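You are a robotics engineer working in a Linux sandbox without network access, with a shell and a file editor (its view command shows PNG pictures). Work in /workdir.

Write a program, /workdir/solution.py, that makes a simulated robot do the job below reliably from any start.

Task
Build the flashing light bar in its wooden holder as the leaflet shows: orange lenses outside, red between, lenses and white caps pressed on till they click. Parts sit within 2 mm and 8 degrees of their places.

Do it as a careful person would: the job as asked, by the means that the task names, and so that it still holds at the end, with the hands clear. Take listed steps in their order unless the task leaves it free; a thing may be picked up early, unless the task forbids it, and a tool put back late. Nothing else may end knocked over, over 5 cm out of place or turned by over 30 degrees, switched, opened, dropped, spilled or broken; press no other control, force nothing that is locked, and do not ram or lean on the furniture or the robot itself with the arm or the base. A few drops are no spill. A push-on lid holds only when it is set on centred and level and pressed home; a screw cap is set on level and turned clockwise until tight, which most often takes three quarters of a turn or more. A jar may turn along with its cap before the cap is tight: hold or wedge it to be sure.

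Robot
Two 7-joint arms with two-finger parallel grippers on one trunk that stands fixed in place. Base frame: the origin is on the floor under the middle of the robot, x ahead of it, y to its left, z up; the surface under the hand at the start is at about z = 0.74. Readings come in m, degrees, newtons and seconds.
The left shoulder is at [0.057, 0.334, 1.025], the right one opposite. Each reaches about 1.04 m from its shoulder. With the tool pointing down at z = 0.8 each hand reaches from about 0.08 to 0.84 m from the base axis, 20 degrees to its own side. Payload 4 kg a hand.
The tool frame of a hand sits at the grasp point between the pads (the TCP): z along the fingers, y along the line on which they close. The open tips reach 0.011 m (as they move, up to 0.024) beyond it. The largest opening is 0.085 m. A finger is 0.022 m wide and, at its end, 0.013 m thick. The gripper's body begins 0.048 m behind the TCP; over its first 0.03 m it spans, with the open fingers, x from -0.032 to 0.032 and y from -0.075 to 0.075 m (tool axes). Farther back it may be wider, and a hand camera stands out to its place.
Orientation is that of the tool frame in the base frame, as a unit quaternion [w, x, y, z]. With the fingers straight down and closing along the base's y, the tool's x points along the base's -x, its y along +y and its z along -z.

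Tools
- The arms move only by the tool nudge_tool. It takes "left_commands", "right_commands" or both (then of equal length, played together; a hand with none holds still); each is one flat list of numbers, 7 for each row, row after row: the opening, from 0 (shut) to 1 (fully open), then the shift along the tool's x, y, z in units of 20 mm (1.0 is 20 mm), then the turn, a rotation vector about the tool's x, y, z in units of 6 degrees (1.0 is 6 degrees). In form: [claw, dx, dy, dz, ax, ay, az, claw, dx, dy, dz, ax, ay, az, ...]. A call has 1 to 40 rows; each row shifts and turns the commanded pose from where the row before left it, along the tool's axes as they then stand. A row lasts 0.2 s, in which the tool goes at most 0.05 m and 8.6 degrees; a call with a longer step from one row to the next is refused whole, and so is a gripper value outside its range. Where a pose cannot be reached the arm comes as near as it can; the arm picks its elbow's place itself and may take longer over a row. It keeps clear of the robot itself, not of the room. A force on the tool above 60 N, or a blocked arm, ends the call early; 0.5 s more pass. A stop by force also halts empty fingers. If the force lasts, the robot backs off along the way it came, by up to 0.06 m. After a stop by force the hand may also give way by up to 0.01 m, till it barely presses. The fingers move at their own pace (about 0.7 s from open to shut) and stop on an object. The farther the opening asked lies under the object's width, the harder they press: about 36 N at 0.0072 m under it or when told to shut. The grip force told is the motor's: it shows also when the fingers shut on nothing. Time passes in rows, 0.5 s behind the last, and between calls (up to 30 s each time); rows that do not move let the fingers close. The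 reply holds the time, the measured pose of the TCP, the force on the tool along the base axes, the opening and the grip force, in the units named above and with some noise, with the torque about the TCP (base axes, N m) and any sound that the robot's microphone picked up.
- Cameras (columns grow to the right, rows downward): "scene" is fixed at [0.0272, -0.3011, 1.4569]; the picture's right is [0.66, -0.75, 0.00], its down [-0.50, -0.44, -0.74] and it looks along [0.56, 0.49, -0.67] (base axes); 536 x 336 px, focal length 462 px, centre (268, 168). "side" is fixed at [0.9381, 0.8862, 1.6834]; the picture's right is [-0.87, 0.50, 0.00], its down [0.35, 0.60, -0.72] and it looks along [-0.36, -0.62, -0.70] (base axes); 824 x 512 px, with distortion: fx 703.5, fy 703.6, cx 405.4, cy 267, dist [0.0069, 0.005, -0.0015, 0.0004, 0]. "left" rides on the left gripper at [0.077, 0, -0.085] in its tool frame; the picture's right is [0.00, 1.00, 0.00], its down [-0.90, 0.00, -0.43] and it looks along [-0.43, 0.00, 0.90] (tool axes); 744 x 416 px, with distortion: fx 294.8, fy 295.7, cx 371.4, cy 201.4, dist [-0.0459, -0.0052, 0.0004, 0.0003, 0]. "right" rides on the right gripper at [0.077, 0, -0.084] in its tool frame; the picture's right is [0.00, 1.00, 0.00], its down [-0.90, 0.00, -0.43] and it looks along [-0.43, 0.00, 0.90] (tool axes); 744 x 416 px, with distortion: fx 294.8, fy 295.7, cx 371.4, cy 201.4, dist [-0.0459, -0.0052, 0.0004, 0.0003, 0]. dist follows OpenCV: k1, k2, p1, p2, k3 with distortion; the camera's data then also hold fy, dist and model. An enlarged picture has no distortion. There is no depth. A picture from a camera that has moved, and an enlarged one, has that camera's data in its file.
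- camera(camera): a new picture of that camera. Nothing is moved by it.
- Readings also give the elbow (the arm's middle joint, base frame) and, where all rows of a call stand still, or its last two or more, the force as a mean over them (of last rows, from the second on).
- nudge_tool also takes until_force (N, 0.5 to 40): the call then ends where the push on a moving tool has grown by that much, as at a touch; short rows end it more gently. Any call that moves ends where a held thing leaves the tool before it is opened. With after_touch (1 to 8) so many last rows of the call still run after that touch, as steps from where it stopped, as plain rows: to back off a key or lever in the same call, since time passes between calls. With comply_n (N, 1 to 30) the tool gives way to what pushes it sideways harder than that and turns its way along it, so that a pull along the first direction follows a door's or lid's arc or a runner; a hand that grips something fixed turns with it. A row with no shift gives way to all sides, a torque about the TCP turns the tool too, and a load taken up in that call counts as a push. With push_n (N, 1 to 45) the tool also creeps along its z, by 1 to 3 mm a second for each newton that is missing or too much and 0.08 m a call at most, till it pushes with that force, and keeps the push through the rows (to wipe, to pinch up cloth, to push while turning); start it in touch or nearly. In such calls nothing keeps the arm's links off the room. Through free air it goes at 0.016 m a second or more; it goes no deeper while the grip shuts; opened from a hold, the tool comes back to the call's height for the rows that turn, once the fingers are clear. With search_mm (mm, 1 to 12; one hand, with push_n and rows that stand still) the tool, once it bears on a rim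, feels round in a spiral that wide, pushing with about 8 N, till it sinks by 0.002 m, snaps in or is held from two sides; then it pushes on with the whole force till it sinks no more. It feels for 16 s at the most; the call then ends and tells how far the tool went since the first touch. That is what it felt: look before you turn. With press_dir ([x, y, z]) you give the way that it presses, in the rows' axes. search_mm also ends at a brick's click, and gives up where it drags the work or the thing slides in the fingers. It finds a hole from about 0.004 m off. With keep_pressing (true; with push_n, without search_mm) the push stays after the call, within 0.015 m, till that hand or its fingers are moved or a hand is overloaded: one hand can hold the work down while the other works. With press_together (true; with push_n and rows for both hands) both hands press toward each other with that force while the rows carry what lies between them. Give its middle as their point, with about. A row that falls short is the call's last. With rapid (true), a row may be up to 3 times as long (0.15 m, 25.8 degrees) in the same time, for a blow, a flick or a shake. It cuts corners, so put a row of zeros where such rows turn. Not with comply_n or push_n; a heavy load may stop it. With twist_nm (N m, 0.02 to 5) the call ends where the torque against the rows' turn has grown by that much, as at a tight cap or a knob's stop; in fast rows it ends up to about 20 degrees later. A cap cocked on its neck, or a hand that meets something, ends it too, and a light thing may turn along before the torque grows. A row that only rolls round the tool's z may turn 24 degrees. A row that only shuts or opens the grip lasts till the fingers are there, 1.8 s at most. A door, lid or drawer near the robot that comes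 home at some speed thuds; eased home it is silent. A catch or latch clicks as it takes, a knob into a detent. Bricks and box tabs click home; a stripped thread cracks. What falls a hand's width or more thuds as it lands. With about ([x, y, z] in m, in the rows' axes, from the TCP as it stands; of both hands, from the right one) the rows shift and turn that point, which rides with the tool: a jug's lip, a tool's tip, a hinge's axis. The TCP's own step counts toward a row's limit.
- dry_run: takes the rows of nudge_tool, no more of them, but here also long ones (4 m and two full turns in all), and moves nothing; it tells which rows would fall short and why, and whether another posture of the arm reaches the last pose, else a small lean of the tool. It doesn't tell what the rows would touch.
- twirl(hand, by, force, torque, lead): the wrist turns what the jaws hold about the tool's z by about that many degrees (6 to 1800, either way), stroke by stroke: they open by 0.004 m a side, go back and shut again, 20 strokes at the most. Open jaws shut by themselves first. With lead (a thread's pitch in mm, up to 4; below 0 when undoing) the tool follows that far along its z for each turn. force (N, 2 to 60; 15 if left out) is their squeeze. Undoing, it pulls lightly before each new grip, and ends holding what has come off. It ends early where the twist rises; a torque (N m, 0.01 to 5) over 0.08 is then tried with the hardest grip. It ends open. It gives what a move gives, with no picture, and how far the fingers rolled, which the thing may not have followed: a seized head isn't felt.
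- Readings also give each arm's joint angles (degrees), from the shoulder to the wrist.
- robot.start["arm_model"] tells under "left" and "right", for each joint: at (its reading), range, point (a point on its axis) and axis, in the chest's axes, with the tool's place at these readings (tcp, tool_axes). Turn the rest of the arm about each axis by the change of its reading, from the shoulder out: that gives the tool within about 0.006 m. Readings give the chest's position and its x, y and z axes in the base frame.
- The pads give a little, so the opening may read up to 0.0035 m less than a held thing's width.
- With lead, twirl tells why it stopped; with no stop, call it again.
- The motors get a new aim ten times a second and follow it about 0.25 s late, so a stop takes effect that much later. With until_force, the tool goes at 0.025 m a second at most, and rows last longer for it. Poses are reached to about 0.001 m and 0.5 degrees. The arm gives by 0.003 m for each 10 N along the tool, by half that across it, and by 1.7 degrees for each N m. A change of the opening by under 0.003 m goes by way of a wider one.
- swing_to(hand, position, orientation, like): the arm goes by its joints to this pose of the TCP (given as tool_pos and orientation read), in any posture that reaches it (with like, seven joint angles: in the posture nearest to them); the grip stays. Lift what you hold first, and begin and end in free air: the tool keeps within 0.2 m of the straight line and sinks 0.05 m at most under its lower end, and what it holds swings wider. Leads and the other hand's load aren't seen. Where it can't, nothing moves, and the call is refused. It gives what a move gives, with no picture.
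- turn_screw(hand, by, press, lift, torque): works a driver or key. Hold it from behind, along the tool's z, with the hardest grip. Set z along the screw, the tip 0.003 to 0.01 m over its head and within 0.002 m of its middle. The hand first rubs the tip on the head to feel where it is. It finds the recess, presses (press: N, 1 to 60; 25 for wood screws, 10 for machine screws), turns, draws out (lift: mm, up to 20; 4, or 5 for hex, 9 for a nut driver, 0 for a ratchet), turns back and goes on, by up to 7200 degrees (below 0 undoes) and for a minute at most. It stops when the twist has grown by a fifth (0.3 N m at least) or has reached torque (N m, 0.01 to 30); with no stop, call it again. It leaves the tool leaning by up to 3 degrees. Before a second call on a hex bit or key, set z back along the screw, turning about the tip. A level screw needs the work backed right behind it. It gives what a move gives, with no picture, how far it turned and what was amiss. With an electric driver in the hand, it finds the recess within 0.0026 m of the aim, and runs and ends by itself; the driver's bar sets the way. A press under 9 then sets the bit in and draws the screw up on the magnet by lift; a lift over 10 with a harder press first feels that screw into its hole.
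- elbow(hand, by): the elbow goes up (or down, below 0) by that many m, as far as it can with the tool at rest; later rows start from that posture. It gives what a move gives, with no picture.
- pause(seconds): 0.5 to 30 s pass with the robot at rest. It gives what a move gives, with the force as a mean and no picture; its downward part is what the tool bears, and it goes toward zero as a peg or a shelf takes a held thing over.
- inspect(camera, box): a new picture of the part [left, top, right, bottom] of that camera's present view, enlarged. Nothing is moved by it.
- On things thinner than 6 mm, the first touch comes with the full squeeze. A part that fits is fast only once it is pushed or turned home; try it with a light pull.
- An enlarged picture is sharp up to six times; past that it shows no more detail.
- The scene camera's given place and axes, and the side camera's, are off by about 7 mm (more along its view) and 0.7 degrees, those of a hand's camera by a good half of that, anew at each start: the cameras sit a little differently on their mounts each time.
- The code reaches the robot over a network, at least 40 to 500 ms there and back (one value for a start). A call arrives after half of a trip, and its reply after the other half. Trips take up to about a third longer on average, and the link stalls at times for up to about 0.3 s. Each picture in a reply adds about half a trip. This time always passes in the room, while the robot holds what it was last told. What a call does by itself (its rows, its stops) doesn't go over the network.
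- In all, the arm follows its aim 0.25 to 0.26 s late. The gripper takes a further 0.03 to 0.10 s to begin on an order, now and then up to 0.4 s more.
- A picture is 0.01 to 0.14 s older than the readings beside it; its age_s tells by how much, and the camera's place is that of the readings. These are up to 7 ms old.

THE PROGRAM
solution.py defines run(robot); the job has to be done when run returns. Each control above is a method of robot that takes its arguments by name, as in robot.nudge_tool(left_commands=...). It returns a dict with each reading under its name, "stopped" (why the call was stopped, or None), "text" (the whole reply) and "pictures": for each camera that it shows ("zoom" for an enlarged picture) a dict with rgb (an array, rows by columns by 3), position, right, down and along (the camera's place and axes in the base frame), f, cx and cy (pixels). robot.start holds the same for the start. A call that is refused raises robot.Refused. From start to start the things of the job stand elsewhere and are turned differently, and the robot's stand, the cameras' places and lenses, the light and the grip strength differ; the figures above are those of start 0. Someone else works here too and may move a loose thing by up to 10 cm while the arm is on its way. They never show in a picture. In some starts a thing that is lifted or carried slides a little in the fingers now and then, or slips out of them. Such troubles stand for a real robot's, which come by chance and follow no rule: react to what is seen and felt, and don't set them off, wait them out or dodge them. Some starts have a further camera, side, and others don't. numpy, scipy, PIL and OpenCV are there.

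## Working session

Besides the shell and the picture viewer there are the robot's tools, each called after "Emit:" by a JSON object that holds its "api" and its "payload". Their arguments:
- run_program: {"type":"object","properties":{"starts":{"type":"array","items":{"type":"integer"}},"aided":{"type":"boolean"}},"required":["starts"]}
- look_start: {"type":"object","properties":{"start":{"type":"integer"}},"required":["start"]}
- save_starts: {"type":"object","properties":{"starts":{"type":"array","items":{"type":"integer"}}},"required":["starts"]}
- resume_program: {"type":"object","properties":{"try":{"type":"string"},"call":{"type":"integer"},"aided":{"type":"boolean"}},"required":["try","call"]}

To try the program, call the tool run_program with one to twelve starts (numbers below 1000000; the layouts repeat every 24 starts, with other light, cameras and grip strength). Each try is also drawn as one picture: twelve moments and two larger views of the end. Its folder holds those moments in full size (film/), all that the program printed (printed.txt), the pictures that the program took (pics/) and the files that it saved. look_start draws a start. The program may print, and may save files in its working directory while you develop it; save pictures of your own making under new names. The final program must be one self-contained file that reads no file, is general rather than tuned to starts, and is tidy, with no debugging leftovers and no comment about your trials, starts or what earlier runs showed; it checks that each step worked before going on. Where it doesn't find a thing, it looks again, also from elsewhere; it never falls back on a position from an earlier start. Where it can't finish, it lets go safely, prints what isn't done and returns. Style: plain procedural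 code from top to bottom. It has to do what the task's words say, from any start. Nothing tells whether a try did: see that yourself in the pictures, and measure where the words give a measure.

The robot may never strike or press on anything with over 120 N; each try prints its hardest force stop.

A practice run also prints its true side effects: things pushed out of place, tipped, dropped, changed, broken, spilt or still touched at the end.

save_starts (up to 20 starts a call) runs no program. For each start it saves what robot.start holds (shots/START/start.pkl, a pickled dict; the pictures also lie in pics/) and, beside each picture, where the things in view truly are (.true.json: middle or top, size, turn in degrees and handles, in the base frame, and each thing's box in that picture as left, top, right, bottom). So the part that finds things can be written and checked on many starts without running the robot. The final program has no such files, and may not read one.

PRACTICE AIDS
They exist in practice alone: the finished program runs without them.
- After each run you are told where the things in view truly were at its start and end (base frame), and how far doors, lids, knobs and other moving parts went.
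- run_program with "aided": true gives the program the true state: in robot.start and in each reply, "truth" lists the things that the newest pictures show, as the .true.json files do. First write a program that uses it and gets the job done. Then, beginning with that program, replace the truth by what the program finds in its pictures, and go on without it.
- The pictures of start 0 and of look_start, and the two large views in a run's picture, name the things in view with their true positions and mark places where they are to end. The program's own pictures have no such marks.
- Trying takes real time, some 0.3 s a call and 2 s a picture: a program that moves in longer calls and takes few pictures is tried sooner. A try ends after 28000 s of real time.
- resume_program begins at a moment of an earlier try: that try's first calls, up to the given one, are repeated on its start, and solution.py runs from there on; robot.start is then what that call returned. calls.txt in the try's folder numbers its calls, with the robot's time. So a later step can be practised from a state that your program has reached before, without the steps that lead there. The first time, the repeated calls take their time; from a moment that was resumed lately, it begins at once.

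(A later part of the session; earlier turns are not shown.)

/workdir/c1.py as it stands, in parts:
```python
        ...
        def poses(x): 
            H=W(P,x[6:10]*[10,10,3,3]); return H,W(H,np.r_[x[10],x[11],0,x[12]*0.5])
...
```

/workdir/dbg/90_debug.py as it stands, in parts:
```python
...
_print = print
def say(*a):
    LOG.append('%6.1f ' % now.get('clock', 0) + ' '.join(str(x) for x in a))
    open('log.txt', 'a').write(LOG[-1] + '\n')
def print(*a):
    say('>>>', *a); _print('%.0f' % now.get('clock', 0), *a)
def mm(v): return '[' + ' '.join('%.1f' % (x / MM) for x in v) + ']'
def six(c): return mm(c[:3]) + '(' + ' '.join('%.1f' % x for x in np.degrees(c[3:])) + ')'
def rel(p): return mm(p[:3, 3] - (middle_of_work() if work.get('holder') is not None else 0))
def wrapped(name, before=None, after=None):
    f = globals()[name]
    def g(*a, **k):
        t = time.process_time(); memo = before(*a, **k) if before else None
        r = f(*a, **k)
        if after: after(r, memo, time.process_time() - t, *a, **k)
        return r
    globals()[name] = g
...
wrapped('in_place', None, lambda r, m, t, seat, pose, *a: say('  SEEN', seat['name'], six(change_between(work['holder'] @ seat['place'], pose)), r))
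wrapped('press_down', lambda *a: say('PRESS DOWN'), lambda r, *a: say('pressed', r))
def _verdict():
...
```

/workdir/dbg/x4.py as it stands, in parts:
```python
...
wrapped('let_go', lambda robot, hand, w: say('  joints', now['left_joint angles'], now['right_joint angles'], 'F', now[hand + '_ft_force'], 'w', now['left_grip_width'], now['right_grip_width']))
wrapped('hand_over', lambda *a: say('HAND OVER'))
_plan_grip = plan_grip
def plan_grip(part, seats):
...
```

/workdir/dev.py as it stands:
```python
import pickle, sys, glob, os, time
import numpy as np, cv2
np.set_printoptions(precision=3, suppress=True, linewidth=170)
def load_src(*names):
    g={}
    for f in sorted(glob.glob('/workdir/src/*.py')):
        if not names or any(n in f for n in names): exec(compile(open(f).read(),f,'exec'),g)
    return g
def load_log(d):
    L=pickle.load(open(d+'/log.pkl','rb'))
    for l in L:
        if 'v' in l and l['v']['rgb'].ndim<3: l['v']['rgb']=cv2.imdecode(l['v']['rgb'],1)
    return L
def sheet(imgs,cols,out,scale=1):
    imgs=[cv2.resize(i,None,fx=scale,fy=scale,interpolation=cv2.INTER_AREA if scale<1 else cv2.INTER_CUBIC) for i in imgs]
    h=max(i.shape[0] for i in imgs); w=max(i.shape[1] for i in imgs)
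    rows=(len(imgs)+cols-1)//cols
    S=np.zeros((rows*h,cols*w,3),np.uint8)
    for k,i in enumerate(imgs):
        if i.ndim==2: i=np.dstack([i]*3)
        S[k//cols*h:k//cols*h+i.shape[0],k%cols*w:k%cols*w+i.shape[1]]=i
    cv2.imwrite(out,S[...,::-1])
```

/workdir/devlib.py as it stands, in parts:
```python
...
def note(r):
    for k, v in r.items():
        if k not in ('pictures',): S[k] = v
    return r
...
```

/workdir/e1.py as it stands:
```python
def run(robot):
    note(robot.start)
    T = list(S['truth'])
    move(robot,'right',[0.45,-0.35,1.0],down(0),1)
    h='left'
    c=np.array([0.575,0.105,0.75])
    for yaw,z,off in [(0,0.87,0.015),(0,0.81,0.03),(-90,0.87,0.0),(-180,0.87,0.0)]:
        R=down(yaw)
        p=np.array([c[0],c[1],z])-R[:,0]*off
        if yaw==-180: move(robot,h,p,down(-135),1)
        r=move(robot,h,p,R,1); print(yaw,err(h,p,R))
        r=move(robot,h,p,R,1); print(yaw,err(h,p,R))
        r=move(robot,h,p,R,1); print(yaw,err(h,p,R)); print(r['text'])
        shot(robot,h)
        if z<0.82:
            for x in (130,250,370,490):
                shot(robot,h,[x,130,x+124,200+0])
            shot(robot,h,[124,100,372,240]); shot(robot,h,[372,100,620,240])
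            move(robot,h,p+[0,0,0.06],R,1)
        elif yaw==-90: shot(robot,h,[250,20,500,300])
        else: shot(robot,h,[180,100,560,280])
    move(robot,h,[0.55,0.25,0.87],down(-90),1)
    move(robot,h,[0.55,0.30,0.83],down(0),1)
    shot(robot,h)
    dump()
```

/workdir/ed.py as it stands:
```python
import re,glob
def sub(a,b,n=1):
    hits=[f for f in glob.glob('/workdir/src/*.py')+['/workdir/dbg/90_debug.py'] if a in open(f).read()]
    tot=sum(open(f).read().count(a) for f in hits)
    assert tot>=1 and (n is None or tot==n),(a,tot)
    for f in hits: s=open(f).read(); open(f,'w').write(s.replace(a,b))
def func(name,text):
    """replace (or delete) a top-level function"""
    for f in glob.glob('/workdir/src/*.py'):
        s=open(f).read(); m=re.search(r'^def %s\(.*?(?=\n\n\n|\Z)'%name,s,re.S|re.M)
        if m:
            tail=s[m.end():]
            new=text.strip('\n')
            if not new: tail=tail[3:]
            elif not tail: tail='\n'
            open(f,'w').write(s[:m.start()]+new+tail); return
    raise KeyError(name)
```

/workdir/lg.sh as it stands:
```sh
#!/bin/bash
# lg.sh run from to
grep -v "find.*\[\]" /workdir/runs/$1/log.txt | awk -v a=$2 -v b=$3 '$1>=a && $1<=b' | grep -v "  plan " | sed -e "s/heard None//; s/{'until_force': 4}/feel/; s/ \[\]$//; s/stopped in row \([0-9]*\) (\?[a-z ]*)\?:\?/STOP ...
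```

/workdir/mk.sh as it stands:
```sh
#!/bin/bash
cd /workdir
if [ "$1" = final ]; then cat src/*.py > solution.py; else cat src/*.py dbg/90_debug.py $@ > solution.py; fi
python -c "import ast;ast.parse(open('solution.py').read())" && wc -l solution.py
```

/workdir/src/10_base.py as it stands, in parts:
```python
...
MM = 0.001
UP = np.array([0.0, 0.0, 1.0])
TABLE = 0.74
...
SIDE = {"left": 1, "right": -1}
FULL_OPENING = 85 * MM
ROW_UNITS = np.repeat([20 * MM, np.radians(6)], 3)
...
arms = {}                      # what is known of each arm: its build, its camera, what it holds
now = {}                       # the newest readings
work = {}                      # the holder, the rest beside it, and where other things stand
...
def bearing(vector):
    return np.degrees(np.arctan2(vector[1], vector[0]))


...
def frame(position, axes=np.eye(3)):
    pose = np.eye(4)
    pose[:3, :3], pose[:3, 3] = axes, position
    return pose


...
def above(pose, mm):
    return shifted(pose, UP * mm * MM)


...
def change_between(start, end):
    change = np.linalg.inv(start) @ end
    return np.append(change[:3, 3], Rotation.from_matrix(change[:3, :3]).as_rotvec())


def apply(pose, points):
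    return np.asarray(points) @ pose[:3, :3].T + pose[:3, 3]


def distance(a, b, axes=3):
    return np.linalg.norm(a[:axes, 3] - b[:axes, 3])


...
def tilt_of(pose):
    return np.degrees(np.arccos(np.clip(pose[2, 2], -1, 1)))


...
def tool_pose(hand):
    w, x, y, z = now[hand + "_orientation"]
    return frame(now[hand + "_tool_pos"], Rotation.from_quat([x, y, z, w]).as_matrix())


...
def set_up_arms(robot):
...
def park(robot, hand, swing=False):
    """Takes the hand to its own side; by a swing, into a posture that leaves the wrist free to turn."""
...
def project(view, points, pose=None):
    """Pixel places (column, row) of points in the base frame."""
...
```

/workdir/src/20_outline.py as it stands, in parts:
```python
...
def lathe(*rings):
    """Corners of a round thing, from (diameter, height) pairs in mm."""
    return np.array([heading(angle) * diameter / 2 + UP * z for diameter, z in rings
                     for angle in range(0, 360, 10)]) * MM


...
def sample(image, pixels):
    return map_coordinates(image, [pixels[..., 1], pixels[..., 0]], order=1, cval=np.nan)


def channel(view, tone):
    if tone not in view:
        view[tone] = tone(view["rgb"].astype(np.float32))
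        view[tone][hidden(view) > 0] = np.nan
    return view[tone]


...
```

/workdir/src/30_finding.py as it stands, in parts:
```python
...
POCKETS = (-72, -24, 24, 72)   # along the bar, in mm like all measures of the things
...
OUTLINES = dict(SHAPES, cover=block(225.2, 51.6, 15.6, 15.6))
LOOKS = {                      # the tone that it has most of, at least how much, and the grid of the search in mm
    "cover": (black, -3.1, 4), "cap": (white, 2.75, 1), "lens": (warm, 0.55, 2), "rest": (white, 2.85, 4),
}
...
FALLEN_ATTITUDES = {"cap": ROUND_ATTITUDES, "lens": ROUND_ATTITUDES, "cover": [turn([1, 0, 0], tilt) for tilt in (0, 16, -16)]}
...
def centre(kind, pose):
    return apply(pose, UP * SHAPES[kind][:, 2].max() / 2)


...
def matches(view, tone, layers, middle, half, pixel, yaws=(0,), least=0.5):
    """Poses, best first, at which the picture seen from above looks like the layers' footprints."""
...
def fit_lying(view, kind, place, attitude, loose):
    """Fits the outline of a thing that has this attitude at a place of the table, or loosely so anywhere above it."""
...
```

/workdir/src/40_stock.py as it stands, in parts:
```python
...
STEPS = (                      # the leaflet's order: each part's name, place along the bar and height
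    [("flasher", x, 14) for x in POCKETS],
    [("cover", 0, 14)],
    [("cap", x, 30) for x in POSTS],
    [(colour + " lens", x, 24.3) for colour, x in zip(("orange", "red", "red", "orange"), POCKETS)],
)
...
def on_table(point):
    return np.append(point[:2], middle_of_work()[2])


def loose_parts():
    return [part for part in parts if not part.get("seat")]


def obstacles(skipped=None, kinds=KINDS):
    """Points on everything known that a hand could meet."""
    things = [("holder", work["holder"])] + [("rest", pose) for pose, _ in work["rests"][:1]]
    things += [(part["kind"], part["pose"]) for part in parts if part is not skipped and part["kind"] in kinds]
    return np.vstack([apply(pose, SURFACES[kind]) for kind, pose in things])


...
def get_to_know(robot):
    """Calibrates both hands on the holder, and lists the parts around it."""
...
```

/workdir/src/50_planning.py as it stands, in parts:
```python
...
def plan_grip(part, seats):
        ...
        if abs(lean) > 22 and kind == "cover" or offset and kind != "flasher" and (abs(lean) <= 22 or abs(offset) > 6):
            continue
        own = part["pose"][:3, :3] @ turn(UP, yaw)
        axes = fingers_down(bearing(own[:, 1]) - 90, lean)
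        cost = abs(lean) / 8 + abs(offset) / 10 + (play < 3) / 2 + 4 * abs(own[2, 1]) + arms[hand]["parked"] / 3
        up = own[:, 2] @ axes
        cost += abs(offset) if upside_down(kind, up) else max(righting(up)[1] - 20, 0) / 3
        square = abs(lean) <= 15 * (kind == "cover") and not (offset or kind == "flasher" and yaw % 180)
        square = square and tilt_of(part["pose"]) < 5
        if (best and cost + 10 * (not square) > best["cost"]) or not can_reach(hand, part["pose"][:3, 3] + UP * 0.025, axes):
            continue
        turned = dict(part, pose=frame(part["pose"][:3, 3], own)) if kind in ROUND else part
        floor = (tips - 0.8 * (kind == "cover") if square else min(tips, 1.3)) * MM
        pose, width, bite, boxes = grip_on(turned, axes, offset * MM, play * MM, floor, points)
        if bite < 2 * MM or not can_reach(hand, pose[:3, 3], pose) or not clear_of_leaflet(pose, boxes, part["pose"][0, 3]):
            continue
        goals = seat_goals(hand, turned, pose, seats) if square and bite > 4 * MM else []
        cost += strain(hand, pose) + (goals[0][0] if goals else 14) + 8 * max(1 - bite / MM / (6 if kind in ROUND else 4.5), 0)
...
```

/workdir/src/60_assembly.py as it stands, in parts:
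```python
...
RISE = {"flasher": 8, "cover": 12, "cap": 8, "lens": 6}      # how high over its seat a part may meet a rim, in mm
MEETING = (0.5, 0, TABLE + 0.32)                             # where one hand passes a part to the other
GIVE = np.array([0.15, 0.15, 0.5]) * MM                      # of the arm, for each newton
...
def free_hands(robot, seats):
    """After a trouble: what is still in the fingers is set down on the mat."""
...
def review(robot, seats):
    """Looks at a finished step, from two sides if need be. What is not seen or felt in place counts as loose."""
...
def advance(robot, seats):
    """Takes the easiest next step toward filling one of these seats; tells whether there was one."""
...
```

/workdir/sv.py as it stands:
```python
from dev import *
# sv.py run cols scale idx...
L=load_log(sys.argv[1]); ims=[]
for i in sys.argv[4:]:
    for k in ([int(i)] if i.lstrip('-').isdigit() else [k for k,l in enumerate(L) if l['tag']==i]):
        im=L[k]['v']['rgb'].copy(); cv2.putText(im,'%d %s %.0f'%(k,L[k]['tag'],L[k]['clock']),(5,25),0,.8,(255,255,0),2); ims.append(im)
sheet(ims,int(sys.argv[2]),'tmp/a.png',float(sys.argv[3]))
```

```bash
cd /workdir && python - <<'E'
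from ed import *
func('fill','''
def build(robot, steps):
    """Works through the leaflet's steps; after a trouble it goes on from what it then sees."""
    step, jolted = 0, False
    for tries_left in reversed(range(TRIES)):
        if jolted and any(part["kind"] == "cover" and on_the_mat(part) for part in loose_parts()):
            step, jolted = 0, False                              # a mishap with the cover may have shifted a flasher
        empty = [seat for seat in steps[step] if not seat["part"]]
        try:
            free_hands(robot, empty)
            if not empty:
                step += review(robot, steps[step])
            elif tries_left > 2 and not advance(robot, empty):
                break
        except (Trouble, robot.Refused) as trouble:
            print("Trouble:", trouble)
            jolted = step == 1
        if step == len(steps):
            return True
    return False
''')
func('run','''
def run(robot):
    for memory in (arms, now, work, parts):
        memory.clear()
    steps = [[{"name": name, "place": frame([x * MM, 0, z * MM]), "part": None} for name, x, z in step] for step in STEPS]
    set_up_arms(robot)
    built = False
    try:
        for hand in SIDE:
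            park(robot, hand, swing=True)
        get_to_know(robot)
        built = build(robot, steps)
    except (Trouble, robot.Refused) as trouble:
        print("Trouble:", trouble)
    for hand in SIDE:
        with contextlib.suppress(robot.Refused):
            park(robot, hand)
    missing = [seat["name"] for seats in steps for seat in seats if not seat["part"]]
    print("The light bar is built." if built else "Not done: " + (", ".join(missing) or "the last check"))
''')
sub('''MEETING = ''','''TRIES = 90
MEETING = ''')
sub('''def obstacles(skipped''','''def on_the_mat(part):
    """Whether a part lies free, flat and upright."""
    held = any(arm["load"] and arm["load"]["part"] is part for arm in arms.values())
    return not held and tilt_of(part["pose"]) < 5 and part["pose"][2, 3] < TABLE + 6 * MM


def obstacles(skipped''')
sub('''        square = square and tilt_of(part["pose"]) < 5
''','''        square = square and (on_the_mat(part) if kind == "cover" else tilt_of(part["pose"]) < 5)
''')
E
cat > dbg/x5.py <<'E'

rng = np.random.default_rng(int(time.time() * 1000) % 100000)
DROPS = []
_play5 = play
def play(robot, hand, poses, **options):
    arm = arms[hand]
    if not (arm['load'] and 5 < len(poses) <= 40 and not options and len(DROPS) < 4 and distance(tool_pose(hand), poses[-1], 2) > .05 and rng.random() < .25):
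        return _play5(robot, hand, poses, **options)
    k = int(rng.integers(2, len(poses) - 1)); steps = [tool_pose(hand)] + poses[:k + 2]
    rows = [[(arm['width'] if i < k else arm['load']['width'] + .010) / FULL_OPENING, *change_between(a, b).round(6) / ROW_UNITS] for i, (a, b) in enumerate(zip(steps, steps[1:]))]
    note(robot.nudge_tool(**{hand + '_commands': np.ravel(rows).tolist()}))
    DROPS.append(1); say('DROP', arm['load']['part']['name'], rel(tool_pose(hand)))
    _play5(robot, hand, [above(tool_pose(hand), 20)], ) if False else None
    w = arm['width']; arm['width'] = arm['load']['width'] + .010; _play5(robot, hand, [above(tool_pose(hand), 25)])
    arm['width'] = w; _play5(robot, hand, [tool_pose(hand)])
E
cat > ev.sh <<'E'
#!/bin/bash
# ev.sh run : the main events
grep "DROP\|>>>\|WIPE\|HAND OVER\|TRUE tilted\|PRESS\|blocked\|force on" /workdir/runs/$1/log.txt | sed 's/^ *//; s/  */ /g' | cut -c1-${2:-130} | head -${3:-40}
E
chmod +x ev.sh; python - <<'E'
from ed import *
sub("wrapped('press_down', ","wrapped('hand_over', lambda *a: say('HAND OVER'))\nwrapped('press_down', ")
sub("""def print(*a):
    say('>>>', *a); _print('%.0f' % now.get('clock', 0), *a)""","""def print(*a):
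    say('>>>', *a)
    if not str(a[0]).startswith('Trouble'): _print('%.0f' % now.get('clock', 0), *a)""")
E
./mk.sh dbg/x5.py
```

```text
1548 solution.py
```

Emit:
{"api": "run_program", "payload": {"starts": [72,73,75,77,78,81], "aided": true}}

```text
start 72: the program ran to its end; ended at 662 s after 296 calls; force stops 0; side effects: none; picture: runs/027_start72/film.png
truly, at the start (base frame, m): flasher unit middle [0.513, -0.011, 0.743], turned 75.0 degrees; flasher unit middle [0.511, 0.308, 0.743], turned 83.0 degrees; flasher unit middle [0.579, 0.31, 0.743], turned -54.0 degrees; flasher unit middle [0.689, 0.218, 0.743], turned -155.0 degrees; black front cover middle [0.674, 0.064, 0.748], turned 83.0 degrees; white post cap middle [0.519, 0.255, 0.747], turned -63.0 degrees; white post cap middle [0.552, 0.267, 0.747], turned -91.0 degrees; orange lens middle [0.461, -0.085, 0.75], turned -69.0 degrees; red lens middle [0.436, 0.006, 0.75], turned -78.0 degrees; red lens middle [0.638, -0.157, 0.75], turned -105.0 degrees; orange lens middle [0.541, -0.137, 0.75], turned -85.0 degrees; yellow t-shirt middle [0.529, -0.375, 0.778]; teal round cell middle [0.5, 0.395, 0.751], turned -90.0 degrees; grey basket middle [0.62, -0.38, 0.77], turned -90.0 degrees; teal round cell middle [0.55, 0.395, 0.751], turned -90.0 degrees; red signal lamp middle [0.44, 0.41, 0.752], turned -89.0 degrees
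truly, at the end (base frame, m): flasher unit middle [0.575, -0.017, 0.757], turned -90.0 degrees; flasher unit middle [0.574, 0.079, 0.757], turned -90.0 degrees; flasher unit middle [0.575, 0.126, 0.757], turned -90.0 degrees; flasher unit middle [0.575, 0.031, 0.757], turned -90.0 degrees; black front cover middle [0.575, 0.054, 0.762], turned 90.0 degrees; white post cap middle [0.575, 0.157, 0.777], turned -78.0 degrees; white post cap middle [0.575, -0.049, 0.777], turned -91.0 degrees; orange lens middle [0.574, 0.126, 0.774], turned -27.0 degrees; red lens middle [0.575, 0.078, 0.774], turned -140.0 degrees; red lens middle [0.575, 0.03, 0.774], turned -161.0 degrees; orange lens middle [0.575, -0.018, 0.774], turned -82.0 degrees; grey back plate middle [0.575, 0.054, 0.763], turned -90.0 degrees; yellow t-shirt middle [0.529, -0.375, 0.778]; spacer sleeve middle [0.63, 0.358, 0.756], turned -90.0 degrees; grey basket middle [0.62, -0.38, 0.77], turned -90.0 degrees; teal round cell middle [0.55, 0.395, 0.751], turned -90.0 degrees
658 The light bar is built.
662 verdict GOOD

start 73: the program ran to its end; ended at 706 s after 313 calls; force stops 0; side effects: none; picture: runs/027_start73/film.png
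truly, at the start (base frame, m): flasher unit middle [0.539, 0.255, 0.743], turned 26.0 degrees; flasher unit middle [0.851, 0.136, 0.743], turned -32.0 degrees; flasher unit middle [0.523, 0.209, 0.743], turned 5.0 degrees; flasher unit middle [0.52, -0.007, 0.743], turned 136.0 degrees; black front cover middle [0.826, -0.095, 0.748], turned -82.0 degrees; white post cap middle [0.738, 0.08, 0.747], turned -61.0 degrees; white post cap middle [0.757, 0.12, 0.747], turned -129.0 degrees; orange lens middle [0.558, -0.186, 0.75], turned -96.0 degrees; red lens middle [0.573, -0.122, 0.75], turned 62.0 degrees; red lens middle [0.705, -0.209, 0.75], turned -86.0 degrees; orange lens middle [0.551, -0.266, 0.75], turned -79.0 degrees; yellow t-shirt middle [0.629, -0.475, 0.778]; red signal lamp middle [0.54, 0.31, 0.752], turned -89.0 degrees; grey back plate middle [0.675, -0.045, 0.763], turned -90.0 degrees; green signal lamp middle [0.54, 0.36, 0.752], turned -85.0 degrees; teal round cell middle [0.6, 0.295, 0.751], turned -90.0 degrees
truly, at the end (base frame, m): flasher unit middle [0.676, -0.116, 0.757], turned -89.0 degrees; flasher unit middle [0.676, -0.021, 0.757], turned -90.0 degrees; flasher unit middle [0.676, 0.028, 0.757], turned -90.0 degrees; flasher unit middle [0.676, -0.068, 0.757], turned -90.0 degrees; black front cover middle [0.691, -0.041, 0.769], turned -89.0 degrees; white post cap middle [0.738, 0.08, 0.747], turned -61.0 degrees; white post cap middle [0.757, 0.12, 0.747], turned -129.0 degrees; orange lens middle [0.517, -0.132, 0.75], turned -93.0 degrees; red lens middle [0.573, -0.122, 0.75], turned 62.0 degrees; red lens middle [0.705, -0.209, 0.75], turned -86.0 degrees; orange lens middle [0.551, -0.266, 0.75], turned -79.0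 degrees; grey back plate middle [0.675, -0.044, 0.763], turned -90.0 degrees; blue relay middle [0.547, 0.412, 0.758], turned -95.0 degrees; green signal lamp middle [0.54, 0.36, 0.752], turned -85.0 degrees; yellow fuse carrier middle [0.547, 0.46, 0.752], turned -86.0 degrees; brown probe block middle [0.547, 0.505, 0.752], turned -92.0 degrees
702 Not done: cover, cap, cap, orange lens, red lens, red lens, orange lens
706 verdict [('cover', 0), ('cap', -104), ('cap', 104), ('orange lens', -72), ('red lens', -24), ('red lens', 24), ('orange lens', 72)]

start 75: the program ran to its end; ended at 748 s after 322 calls; force stops 0; side effects: none; picture: runs/027_start75/film.png
truly, at the start (base frame, m): flasher unit middle [0.66, 0.309, 0.743], turned 148.0 degrees; flasher unit middle [0.548, 0.121, 0.743], turned -180.0 degrees; flasher unit middle [0.487, 0.352, 0.743], turned -161.0 degrees; flasher unit middle [0.739, 0.169, 0.743], turned 11.0 degrees; black front cover middle [0.712, 0.013, 0.748], turned -93.0 degrees; white post cap middle [0.596, 0.277, 0.747], turned -102.0 degrees; white post cap middle [0.687, 0.182, 0.747], turned -79.0 degrees; orange lens middle [0.519, -0.065, 0.75], turned -106.0 degrees; red lens middle [0.512, 0.005, 0.75], turned -78.0 degrees; red lens middle [0.696, -0.162, 0.75], turned -66.0 degrees; orange lens middle [0.596, -0.149, 0.75], turned -89.0 degrees; red signal lamp middle [0.49, 0.41, 0.752], turned -89.0 degrees; teal round cell middle [0.55, 0.395, 0.751], turned -90.0 degrees; grey back plate middle [0.625, 0.055, 0.763], turned -90.0 degrees; teal round cell middle [0.6, 0.395, 0.751], turned -90.0 degrees; green signal lamp middle [0.49, 0.46, 0.752], turned -85.0 degrees
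truly, at the end (base frame, m): flasher unit middle [0.625, 0.031, 0.757], turned -90.0 degrees; flasher unit middle [0.625, 0.079, 0.757], turned -90.0 degrees; flasher unit middle [0.625, 0.127, 0.757], turned -90.0 degrees; flasher unit middle [0.625, -0.016, 0.757], turned -90.0 degrees; black front cover middle [0.624, 0.056, 0.762], turned -90.0 degrees; white post cap middle [0.625, 0.158, 0.777], turned -101.0 degrees; white post cap middle [0.624, -0.048, 0.777], turned -179.0 degrees; orange lens middle [0.624, 0.128, 0.774], turned -101.0 degrees; red lens middle [0.624, 0.08, 0.774], turned -156.0 degrees; red lens middle [0.624, 0.032, 0.774], turned -66.0 degrees; orange lens middle [0.624, -0.016, 0.774], turned 169.0 degrees; grey back plate middle [0.625, 0.055, 0.763], turned -90.0 degrees; yellow t-shirt middle [0.579, -0.375, 0.778]; spacer sleeve middle [0.68, 0.358, 0.756], turned -90.0 degrees; leaflet middle [0.922, 0.054, 0.873], turned -101.0 degrees; teal round cell middle [0.6, 0.395, 0.751], turned -90.0 degrees
744 The light bar is built.
748 verdict GOOD

start 77: the program ran to its end; ended at 928 s after 377 calls; force stops 0; side effects: none; picture: runs/027_start77/film.png
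truly, at the start (base frame, m): flasher unit middle [0.423, 0.167, 0.743], turned 149.0 degrees; flasher unit middle [0.477, 0.281, 0.752], turned 136.0 degrees; flasher unit middle [0.47, 0.097, 0.745], turned -167.0 degrees; flasher unit middle [0.689, 0.197, 0.743], turned 119.0 degrees; black front cover middle [0.669, 0.039, 0.748], turned -94.0 degrees; white post cap middle [0.562, 0.299, 0.747], turned 172.0 degrees; white post cap middle [0.707, 0.269, 0.747], turned -107.0 degrees; orange lens middle [0.484, -0.046, 0.75], turned -85.0 degrees; red lens middle [0.436, 0.046, 0.75], turned -91.0 degrees; red lens middle [0.589, -0.101, 0.75], turned 146.0 degrees; orange lens middle [0.427, -0.064, 0.75], turned -87.0 degrees; spacer sleeve middle [0.63, 0.408, 0.756], turned -90.0 degrees; teal round cell middle [0.55, 0.445, 0.751], turned -90.0 degrees; teal round cell middle [0.501, 0.445, 0.751], turned -90.0 degrees; spacer sleeve middle [0.63, 0.455, 0.756], turned -90.0 degrees; red signal lamp middle [0.44, 0.46, 0.752], turned -89.0 degrees
truly, at the end (base frame, m): flasher unit middle [0.575, 0.128, 0.757], turned -90.0 degrees; flasher unit middle [0.575, 0.176, 0.757], turned -90.0 degrees; flasher unit middle [0.576, 0.032, 0.757], turned -90.0 degrees; flasher unit middle [0.575, 0.08, 0.757], turned -90.0 degrees; black front cover middle [0.575, 0.104, 0.762], turned -90.0 degrees; white post cap middle [0.575, 0.207, 0.777], turned 170.0 degrees; white post cap middle [0.576, 0.001, 0.777], turned -1.0 degrees; orange lens middle [0.575, 0.176, 0.774], turned -87.0 degrees; red lens middle [0.575, 0.128, 0.774], turned -152.0 degrees; red lens middle [0.576, 0.08, 0.774], turned 144.0 degrees; orange lens middle [0.576, 0.032, 0.774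], turned -14.0 degrees; grey back plate middle [0.575, 0.104, 0.763], turned -90.0 degrees; yellow t-shirt middle [0.529, -0.325, 0.778]; leaflet middle [0.862, 0.152, 0.873], turned -96.0 degrees; spacer sleeve middle [0.63, 0.408, 0.756], turned -90.0 degrees; grey basket middle [0.62, -0.33, 0.77], turned -90.0 degrees
924 The light bar is built.
928 verdict GOOD

start 78: the program ran to its end; ended at 1833 s after 1065 calls; force stops 0; side effects: none; picture: runs/027_start78/film.png
truly, at the start (base frame, m): flasher unit middle [0.563, -0.017, 0.743], turned -24.0 degrees; flasher unit middle [0.59, 0.137, 0.743], turned -42.0 degrees; flasher unit middle [0.757, 0.117, 0.743], turned 54.0 degrees; flasher unit middle [0.489, 0.174, 0.743], turned -145.0 degrees; black front cover middle [0.743, -0.105, 0.748], turned -88.0 degrees; white post cap middle [0.711, 0.119, 0.747], turned -55.0 degrees; white post cap middle [0.59, 0.073, 0.747], turned -89.0 degrees; orange lens middle [0.504, -0.195, 0.75], turned -104.0 degrees; red lens middle [0.519, -0.112, 0.75], turned -119.0 degrees; red lens middle [0.671, -0.298, 0.75], turned 155.0 degrees; orange lens middle [0.556, -0.304, 0.75], turned -119.0 degrees; red signal lamp middle [0.49, 0.26, 0.752], turned -89.0 degrees; teal round cell middle [0.55, 0.245, 0.751], turned -90.0 degrees; teal round cell middle [0.6, 0.245, 0.751], turned -90.0 degrees; green signal lamp middle [0.49, 0.31, 0.752], turned -85.0 degrees; grey back plate middle [0.625, -0.095, 0.763], turned -90.0 degrees
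truly, at the end (base frame, m): flasher unit middle [0.624, -0.119, 0.757], turned -90.0 degrees; flasher unit middle [0.624, -0.071, 0.757], turned -90.0 degrees; flasher unit middle [0.624, -0.168, 0.757], turned -90.0 degrees; flasher unit middle [0.624, -0.023, 0.757], turned -90.0 degrees; black front cover middle [0.624, -0.096, 0.762], turned -90.0 degrees; white post cap middle [0.624, 0.008, 0.777], turned -54.0 degrees; white post cap middle [0.624, -0.198, 0.777], turned -89.0 degrees; orange lens middle [0.624, -0.168, 0.774], turned -108.0 degrees; red lens middle [0.624, -0.072, 0.774], turned 28.0 degrees; red lens middle [0.624, -0.12, 0.774], turned 159.0 degrees; orange lens middle [0.624, -0.024, 0.774], turned -146.0 degrees; grey back plate middle [0.624, -0.095, 0.763], turned -90.0 degrees; blue relay middle [0.497, 0.362, 0.758], turned -95.0 degrees; yellow fuse carrier middle [0.497, 0.41, 0.752], turned -86.0 degrees; brown probe block middle [0.497, 0.455, 0.752], turned -92.0 degrees; green signal lamp middle [0.49, 0.31, 0.752], turned -85.0 degrees
1830 The light bar is built.
1833 verdict GOOD

start 81: the program ran to its end; ended at 913 s after 383 calls; force stops 0; side effects: none; picture: runs/027_start81/film.png
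truly, at the start (base frame, m): flasher unit middle [0.726, 0.15, 0.743], turned -4.0 degrees; flasher unit middle [0.592, 0.04, 0.745], turned -36.0 degrees; flasher unit middle [0.644, 0.24, 0.743], turned 33.0 degrees; flasher unit middle [0.692, 0.219, 0.743], turned -92.0 degrees; black front cover middle [0.821, 0.054, 0.748], turned -105.0 degrees; white post cap middle [0.616, 0.147, 0.747], turned -114.0 degrees; white post cap middle [0.656, 0.175, 0.747], turned -61.0 degrees; orange lens middle [0.561, -0.139, 0.75], turned -88.0 degrees; red lens middle [0.584, -0.039, 0.75], turned -97.0 degrees; red lens middle [0.717, -0.16, 0.75], turned -78.0 degrees; orange lens middle [0.55, -0.221, 0.75], turned -95.0 degrees; red signal lamp middle [0.54, 0.36, 0.752], turned -89.0 degrees; teal round cell middle [0.6, 0.345, 0.751], turned -90.0 degrees; green signal lamp middle [0.54, 0.41, 0.752], turned -85.0 degrees; teal round cell middle [0.65, 0.345, 0.751], turned -90.0 degrees; blue relay middle [0.547, 0.462, 0.758], turned -95.0 degrees
truly, at the end (base frame, m): flasher unit middle [0.675, 0.029, 0.757], turned -90.0 degrees; flasher unit middle [0.676, -0.02, 0.757], turned -90.0 degrees; flasher unit middle [0.676, -0.067, 0.757], turned -90.0 degrees; flasher unit middle [0.676, 0.077, 0.757], turned -90.0 degrees; black front cover middle [0.676, 0.004, 0.762], turned -90.0 degrees; white post cap middle [0.676, 0.108, 0.777], turned -113.0 degrees; white post cap middle [0.676, -0.098, 0.777], turned -55.0 degrees; orange lens middle [0.676, 0.076, 0.774], turned -129.0 degrees; red lens middle [0.676, -0.02, 0.774], turned -99.0 degrees; red lens middle [0.676, 0.028, 0.774], turned -81.0 degrees; orange lens middle [0.676, -0.068, 0.774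], turned -93.0 degrees; grey back plate middle [0.676, 0.005, 0.763], turned -90.0 degrees; yellow t-shirt middle [0.629, -0.425, 0.778]; spacer sleeve middle [0.73, 0.308, 0.756], turned -90.0 degrees; teal round cell middle [0.65, 0.345, 0.751], turned -90.0 degrees; teal round cell middle [0.6, 0.345, 0.751], turned -90.0 degrees
909 The light bar is built.
913 verdict GOOD
```

```bash
cd /workdir; for s in 72 73 75 77 78 81; do echo == $s; ./ev.sh 027_start$s 110 26; done
```

```text
== 72
162.8 DROP flasher [-2.4 31.1 69.4]
164.9 >>> Trouble: the flasher slipped out of the fingers
474.4 TRUE tilted orange lens [0.463, 0.031, 0.76] -56.0 90
474.4 DROP orange lens [-18.2 42.1 83.4]
477.5 >>> Trouble: the orange lens slipped out of the fingers
533.8 DROP red lens [14.8 -60.1 87.8]
536.1 >>> Trouble: the red lens slipped out of the fingers
598.7 TRUE tilted orange lens [0.46, 0.03, 0.779] -56.0 89
657.7 >>> The light bar is built.
661.6 >>> verdict GOOD
== 73
117.8 DROP flasher [1.1 71.5 57.7]
119.7 >>> Trouble: the flasher slipped out of the fingers
208.3 DROP flasher [-134.3 -38.3 71.1]
210.0 >>> Trouble: the flasher slipped out of the fingers
332.8 >>> Trouble: the flasher slipped out of the fingers
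452.8 DROP cover [-3.1 -0.2 78.6]
454.7 >>> Trouble: the cover slipped out of the fingers
476.5 >>> Trouble: the fingers met something on the way to the cover
489.7 >>> Trouble: the fingers met something on the way to the cover
507.5 DROP cover [38.8 -58.6 85.7]
510.0 >>> Trouble: the cover slipped out of the fingers
702.3 >>> Not done: cover, cap, cap, orange lens, red lens, red lens, orange lens
706.0 >>> verdict [('cover', 0), ('cap', -104), ('cap', 104), ('orange lens', -72), ('red lens', -24), ('red l
== 75
286.2 DROP cap [0.8 102.2 79.3]
288.3 >>> Trouble: the cap slipped out of the fingers
348.7 >>> Trouble: the cap is not where it was seen
392.8 DROP cap [45.3 58.1 75.2]
394.8 >>> Trouble: the cap slipped out of the fingers
400.3 WIPE cap [4.6 68.5 -0.0] left yaw -0 [8.1 1.1 -0.0]
421.5 >>> Trouble: the cap is not where it was seen
483.2 DROP red lens [-28.4 3.8 71.7]
485.4 >>> Trouble: the red lens slipped out of the fingers
548.6 TRUE tilted orange lens [0.622, 0.025, 0.778] 63.0 162
548.6 DROP orange lens [2.8 -72.7 86.4]
549.5 TRUE tilted orange lens [0.622, 0.028, 0.777] 59.0 171
550.9 >>> Trouble: the orange lens slipped out of the fingers
581.0 TRUE tilted orange lens [0.622, 0.029, 0.795] 59.0 171
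581.0 HAND OVER
586.3 TRUE tilted orange lens [0.501, 0.022, 1.061] 143.0 98
743.9 >>> The light bar is built.
747.8 >>> verdict GOOD
== 77
129.9 DROP flasher [10.0 73.4 71.1]
131.7 >>> Trouble: the flasher slipped out of the fingers
177.0 DROP flasher [-53.0 -202.6 40.8]
178.7 >>> Trouble: the flasher slipped out of the fingers
247.6 >>> Trouble: the fingers did not close on the flasher as they should
264.4 DROP flasher [-121.7 -6.0 53.1]
266.2 >>> Trouble: the flasher slipped out of the fingers
306.2 DROP flasher [-83.8 60.1 68.7]
308.1 >>> Trouble: the flasher slipped out of the fingers
557.3 TRUE tilted white post cap [0.642, 0.217, 0.747] 138.0 88
557.3 >>> Trouble: the cap slipped out of the fingers
561.3 WIPE cap [1.8 84.8 7.5] left yaw -0 [-8.0 -1.2 -0.0]
588.9 >>> Trouble: the cap is not where it was seen
616.8 TRUE tilted white post cap [0.639, 0.268, 0.747] -31.0 89
623.9 >>> Trouble: the fingers did not close on the cap as they should
633.0 >>> Trouble: the cap is not where it was seen
673.4 TRUE tilted white post cap [0.64, 0.269, 0.769] -31.0 91
679.2 TRUE tilted white post cap [0.551, 0.346, 0.747] 23.0 90
679.2 >>> Trouble: the cap slipped out of the fingers
687.8 >>> Trouble: the left arm fell short of a pose
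750.3 TRUE tilted white post cap [0.551, 0.346, 0.769] 24.0 90
924.4 >>> The light bar is built.
928.2 >>> verdict GOOD
== 78
166.8 >>> Trouble: the fingers met something on the way to the flasher
207.4 >>> Trouble: the flasher sits askew in the fingers
234.5 DROP flasher [-2.3 -74.7 68.9]
237.0 >>> Trouble: the flasher slipped out of the fingers
311.2 WIPE flasher [-13.0 -135.7 7.7] right yaw -30 [0.2 -25.0 0.0]
328.6 WIPE flasher [-9.7 -138.9 3.3] right yaw -75 [0.3 -25.0 -0.0]
341.5 WIPE flasher [-10.5 -138.8 3.5] right yaw -45 [0.1 -25.0 -0.0]
354.2 WIPE flasher [-11.5 -140.5 3.3] right yaw -30 [0.1 -25.0 -0.0]
1336.0 >>> Trouble: the flasher sits askew in the fingers
1339.8 DROP flasher [-4.6 -94.8 70.7]
1341.5 >>> Trouble: the flasher slipped out of the fingers
1587.0 TRUE tilted red lens [0.543, -0.127, 0.754] -68.0 172
1587.0 DROP red lens [0.5 -25.6 72.5]
1587.8 TRUE tilted red lens [0.551, -0.124, 0.75] -58.0 180
1589.0 >>> Trouble: the red lens slipped out of the fingers
1646.8 DROP orange lens [0.7 73.0 69.7]
1648.7 >>> Trouble: the orange lens slipped out of the fingers
1736.7 TRUE tilted red lens [0.552, -0.125, 0.77] -57.0 179
1736.7 HAND OVER
1741.7 TRUE tilted red lens [0.498, 0.018, 1.056] 0.0 90
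1766.9 >>> Trouble: the red lens slipped out of the fingers
1829.5 >>> The light bar is built.
1833.3 >>> verdict GOOD
== 81
157.7 DROP flasher [-25.9 196.9 70.1]
159.6 >>> Trouble: the flasher slipped out of the fingers
203.9 DROP flasher [-13.2 129.2 70.5]
205.8 >>> Trouble: the flasher slipped out of the fingers
294.6 TRUE tilted flasher unit [0.727, 0.219, 0.743] -51.0 180
294.6 DROP flasher [23.2 201.5 65.3]
296.5 >>> Trouble: the flasher slipped out of the fingers
404.2 TRUE tilted flasher unit [0.726, 0.219, 0.762] -51.0 178
404.2 HAND OVER
409.7 TRUE tilted flasher unit [0.5, -0.022, 1.06] -4.0 90
456.9 DROP flasher [-50.2 -158.1 71.0]
458.8 >>> Trouble: the flasher slipped out of the fingers
626.0 PRESS DOWN
804.2 >>> Trouble: the orange lens slipped out of the fingers
909.1 >>> The light bar is built.
913.2 >>> verdict GOOD
```

```bash
cd /workdir && ./lg.sh 027_start73 452 702 150 | grep -v "SEEN\|part-goal" | head -34; awk '$1>=452 && $1<=508' runs/027_start73/log.txt | grep " plan" | cut -c1-150;  python - <<'E'
from dev import *
L=load_log('runs/027_start73')
print([(i,l['tag'],round(l['clock'])) for i,l in enumerate(L) if l['clock']>450])
E
```

```text
452.8 DROP cover [-3.1 -0.2 78.6]
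454.7 >>> Trouble: the cover slipped out of the fingers
461.5 look #34 survey
461.5 find cover ['[5.0 1.4 6.5] y-90 t16 q0.82'] t 1.0
469.5 look #35 look_again
469.5 find cover ['[0.8 1.1 18.4] y-90 t18 q0.65'] t 0.9
469.5 TAKE cover right
474.3 R feel miss [0.1 -0.3 0.2] F [0.5, 0.0, 0.3] w 34.8/0N 
475.6 R feel miss [0.5 -0.3 7.3] F [-0.4, -0.4, 1.2] w 34.8/0N STOP3
476.5 >>> Trouble: the fingers met something on the way to the cover
483.0 look #36 look_again
483.0 find cover ['[-1.1 2.8 18.5] y-90 t16 q0.72'] t 0.9
483.0 TAKE cover right
487.3 R feel miss [-0.2 0.4 0.0] F [-0.2, -0.3, -0.5] w 34.8/0N 
488.6 R feel miss [0.3 0.4 7.4] F [-0.5, 0.0, 1.0] w 35.2/0N STOP3
489.7 >>> Trouble: the fingers met something on the way to the cover
497.7 look #37 look_again
497.7 find cover ['[0.9 1.0 13.8] y-90 t0 q0.92'] t 0.8
497.7 TAKE cover right
501.9 R feel miss [0.2 0.3 0.6] F [0.3, 0.7, 0.3] w 34.8/0N 
503.4 R feel miss [-0.7 -0.4 0.1] F [1.1, 0.2, 1.0] w 34.8/0N STOP3
504.4 R {} miss [0.0 0.3 1.0] F [-0.3, 0.4, 1.4] w 17.6/30N 
505.4 took w 17.6 grip [-4.6 -0.0 33.3]
505.4 carry 85 to [81.8 -118.0 32.5] yaw -180 lean 22
507.5 DROP cover [38.8 -58.6 85.7]
510.0 >>> Trouble: the cover slipped out of the fingers
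517.0 look #38 survey
519.7 look #39 survey
523.0 look #40 survey
532.4 look #41 survey
535.7 look #42 survey
545.2 look #43 survey
552.7 look #44 survey
560.4 look #45 survey
 461.5   plan cover [5.0 1.4 6.5] t 0.1 right cost 19.5 yaw -180 lean 0 w 26.2/35.2 z 45.8 seat None
 469.5   plan cover [0.8 1.1 18.4] t 0.1 right cost 15.8 yaw -180 lean 0 w 26.3/35.3 z 45.8 seat None
 476.5   plan cover [0.8 1.1 18.4] t 0.1 right cost 17.4 yaw -0 lean 0 w 26.3/35.3 z 45.8 seat None
 483.0   plan cover [-1.1 2.8 18.5] t 0.1 right cost 16.3 yaw 0 lean 0 w 26.2/35.2 z 45.8 seat None
 489.7   plan cover [-1.1 2.8 18.5] t 0.1 right cost 19.1 yaw -180 lean 22 w 26.2/35.2 z 48.5 seat None
 497.7   plan cover [0.9 1.0 13.8] t 0.1 right cost 18.1 yaw -180 lean 22 w 26.2/35.2 z 45.3 seat None
[(34, 'survey', 462), (35, 'look_again', 470), (36, 'look_again', 483), (37, 'look_again', 498), (38, 'survey', 517), (39, 'survey', 520), (40, 'survey', 523), (41, 'survey', 532), (42, 'survey', 536), (43, 'survey', 545), (44, 'survey', 553), (45, 'survey', 560), (46, 'survey', 568), (47, 'survey', 578), (48, 'survey', 580), (49, 'survey', 584), (50, 'survey', 595), (51, 'survey', 598), (52, 'survey', 609), (53, 'survey', 620), (54, 'survey', 630), (55, 'survey', 641), (56, 'survey', 651), (57, 'survey', 653), (58, 'survey', 657), (59, 'survey', 664), (60, 'survey', 668), (61, 'survey', 675), (62, 'survey', 682), (63, 'survey', 689), (64, 'survey', 697), (65, 'run', 706)]
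```

```bash
cd /workdir && python sv.py runs/027_start73 3 0.56 34 35 36 38 47 65
```

```text
(no output)
```

View /workdir/tmp/a.png

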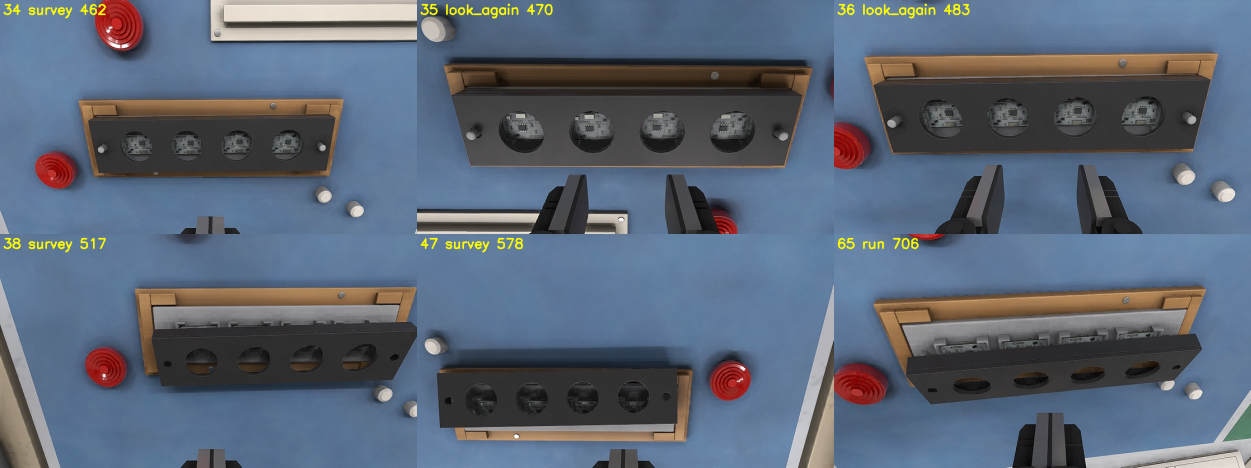

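```bash
cd /workdir && cat > t7.py <<'E'
from dev import *
g=load_src(); globals().update(g)
run=sys.argv[1]; L=load_log(run); work.update(pickle.load(open(run+'/work.pkl','rb')))
H=work['holder'][:3,3]
for i in map(int,sys.argv[2:]):
    l=L[i]; v=l['v']; t=[t for t in l['truth'] if 'cover' in t['name']][0]
    c=np.array(t['centre']); print(i,'true',(c-H)/MM,t['yaw'],t['tilt'])
    tone,least,pixel=LOOKS['cover']; corners=OUTLINES['cover']
    layers=[(corners,1)]+[(lathe((31,0))+[x*MM,0,0],0) for x in POCKETS]
    for place in matches(v,tone,layers,on_table(c),(0.04,0.04),pixel*MM,range(-180,0,6),0.3):
        inside = sample(channel(v, tone), project(v, apply(place, corners * [0.8, 0.8, 0] + corners.max(0) * UP * 0.8)))
        print('  place',(place[:3,3]-H)/MM,bearing(place[:,0]),(inside>least).mean())
        for loose in (0,1):
            for a in FALLEN_ATTITUDES['cover']:
                p,s=fit_lying(v,'cover',place,a,loose); print('     ',loose,(centre('cover',p)-H)/MM,'%.0f %.0f q%.2f'%(bearing(p[:,0]),tilt_of(p),s))
E
python t7.py runs/027_start73 34 36 38 47
```

```text
34 true [-0.162  1.038 21.997] -90.0 0
  place [3.838 5.038 0.   ] -90.0 1.0
      0 [4.799 6.309 7.052] -90 0 q0.49
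      0 [ 2.898  1.394 13.687] -90 16 q0.82
      0 [ 3.754  1.836 14.032] -90 16 q0.43
      1 [-2.951  0.688 28.897] -90 18 q0.79
      1 [-2.999  0.783 29.19 ] -90 19 q0.76
      1 [-2.996  0.599 29.145] -90 19 q0.78
36 true [-0.162  1.038 21.997] -90.0 0
  place [3.838 1.038 0.   ] -90.0 1.0
      0 [-2.019 10.333  7.057] -90 0 q0.47
      0 [-0.645  4.405 13.944] -90 16 q0.42
      0 [ 5.932  4.934 14.017] -90 16 q0.43
      1 [-3.068  2.791 25.631] -90 16 q0.80
      1 [-3.059  2.793 25.626] -90 16 q0.80
      1 [-3.087  2.753 25.66 ] -90 15 q0.80
38 true [15.838  4.038 28.997] -89.0 20
  place [19.838  4.038  0.   ] -90.0 1.0
      0 [21.117 -0.892  7.055] -89 0 q0.42
      0 [19.613  0.934 14.004] -89 16 q0.41
      0 [20.031  0.56  13.946] -89 16 q0.49
      1 [ 7.923  6.855 45.147] -93 12 q0.55
      1 [ 7.188  7.33  47.286] -93 12 q0.59
      1 [16.195 -1.236 22.15 ] -86 10 q0.54
47 true [15.838  4.038 28.997] -89.0 20
  place [11.838 12.038  0.   ] -90.0 1.0
      0 [12.358 18.934  7.114] -91 0 q0.12
      0 [ 9.487  1.634 13.929] -89 16 q0.46
      0 [14.012 14.313 13.95 ] -89 16 q0.43
      1 [17.212  4.077 29.031] -89 19 q0.93
      1 [17.218  4.078 29.037] -89 19 q0.93
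      1 [17.213  4.079 29.044] -89 19 q0.93
```

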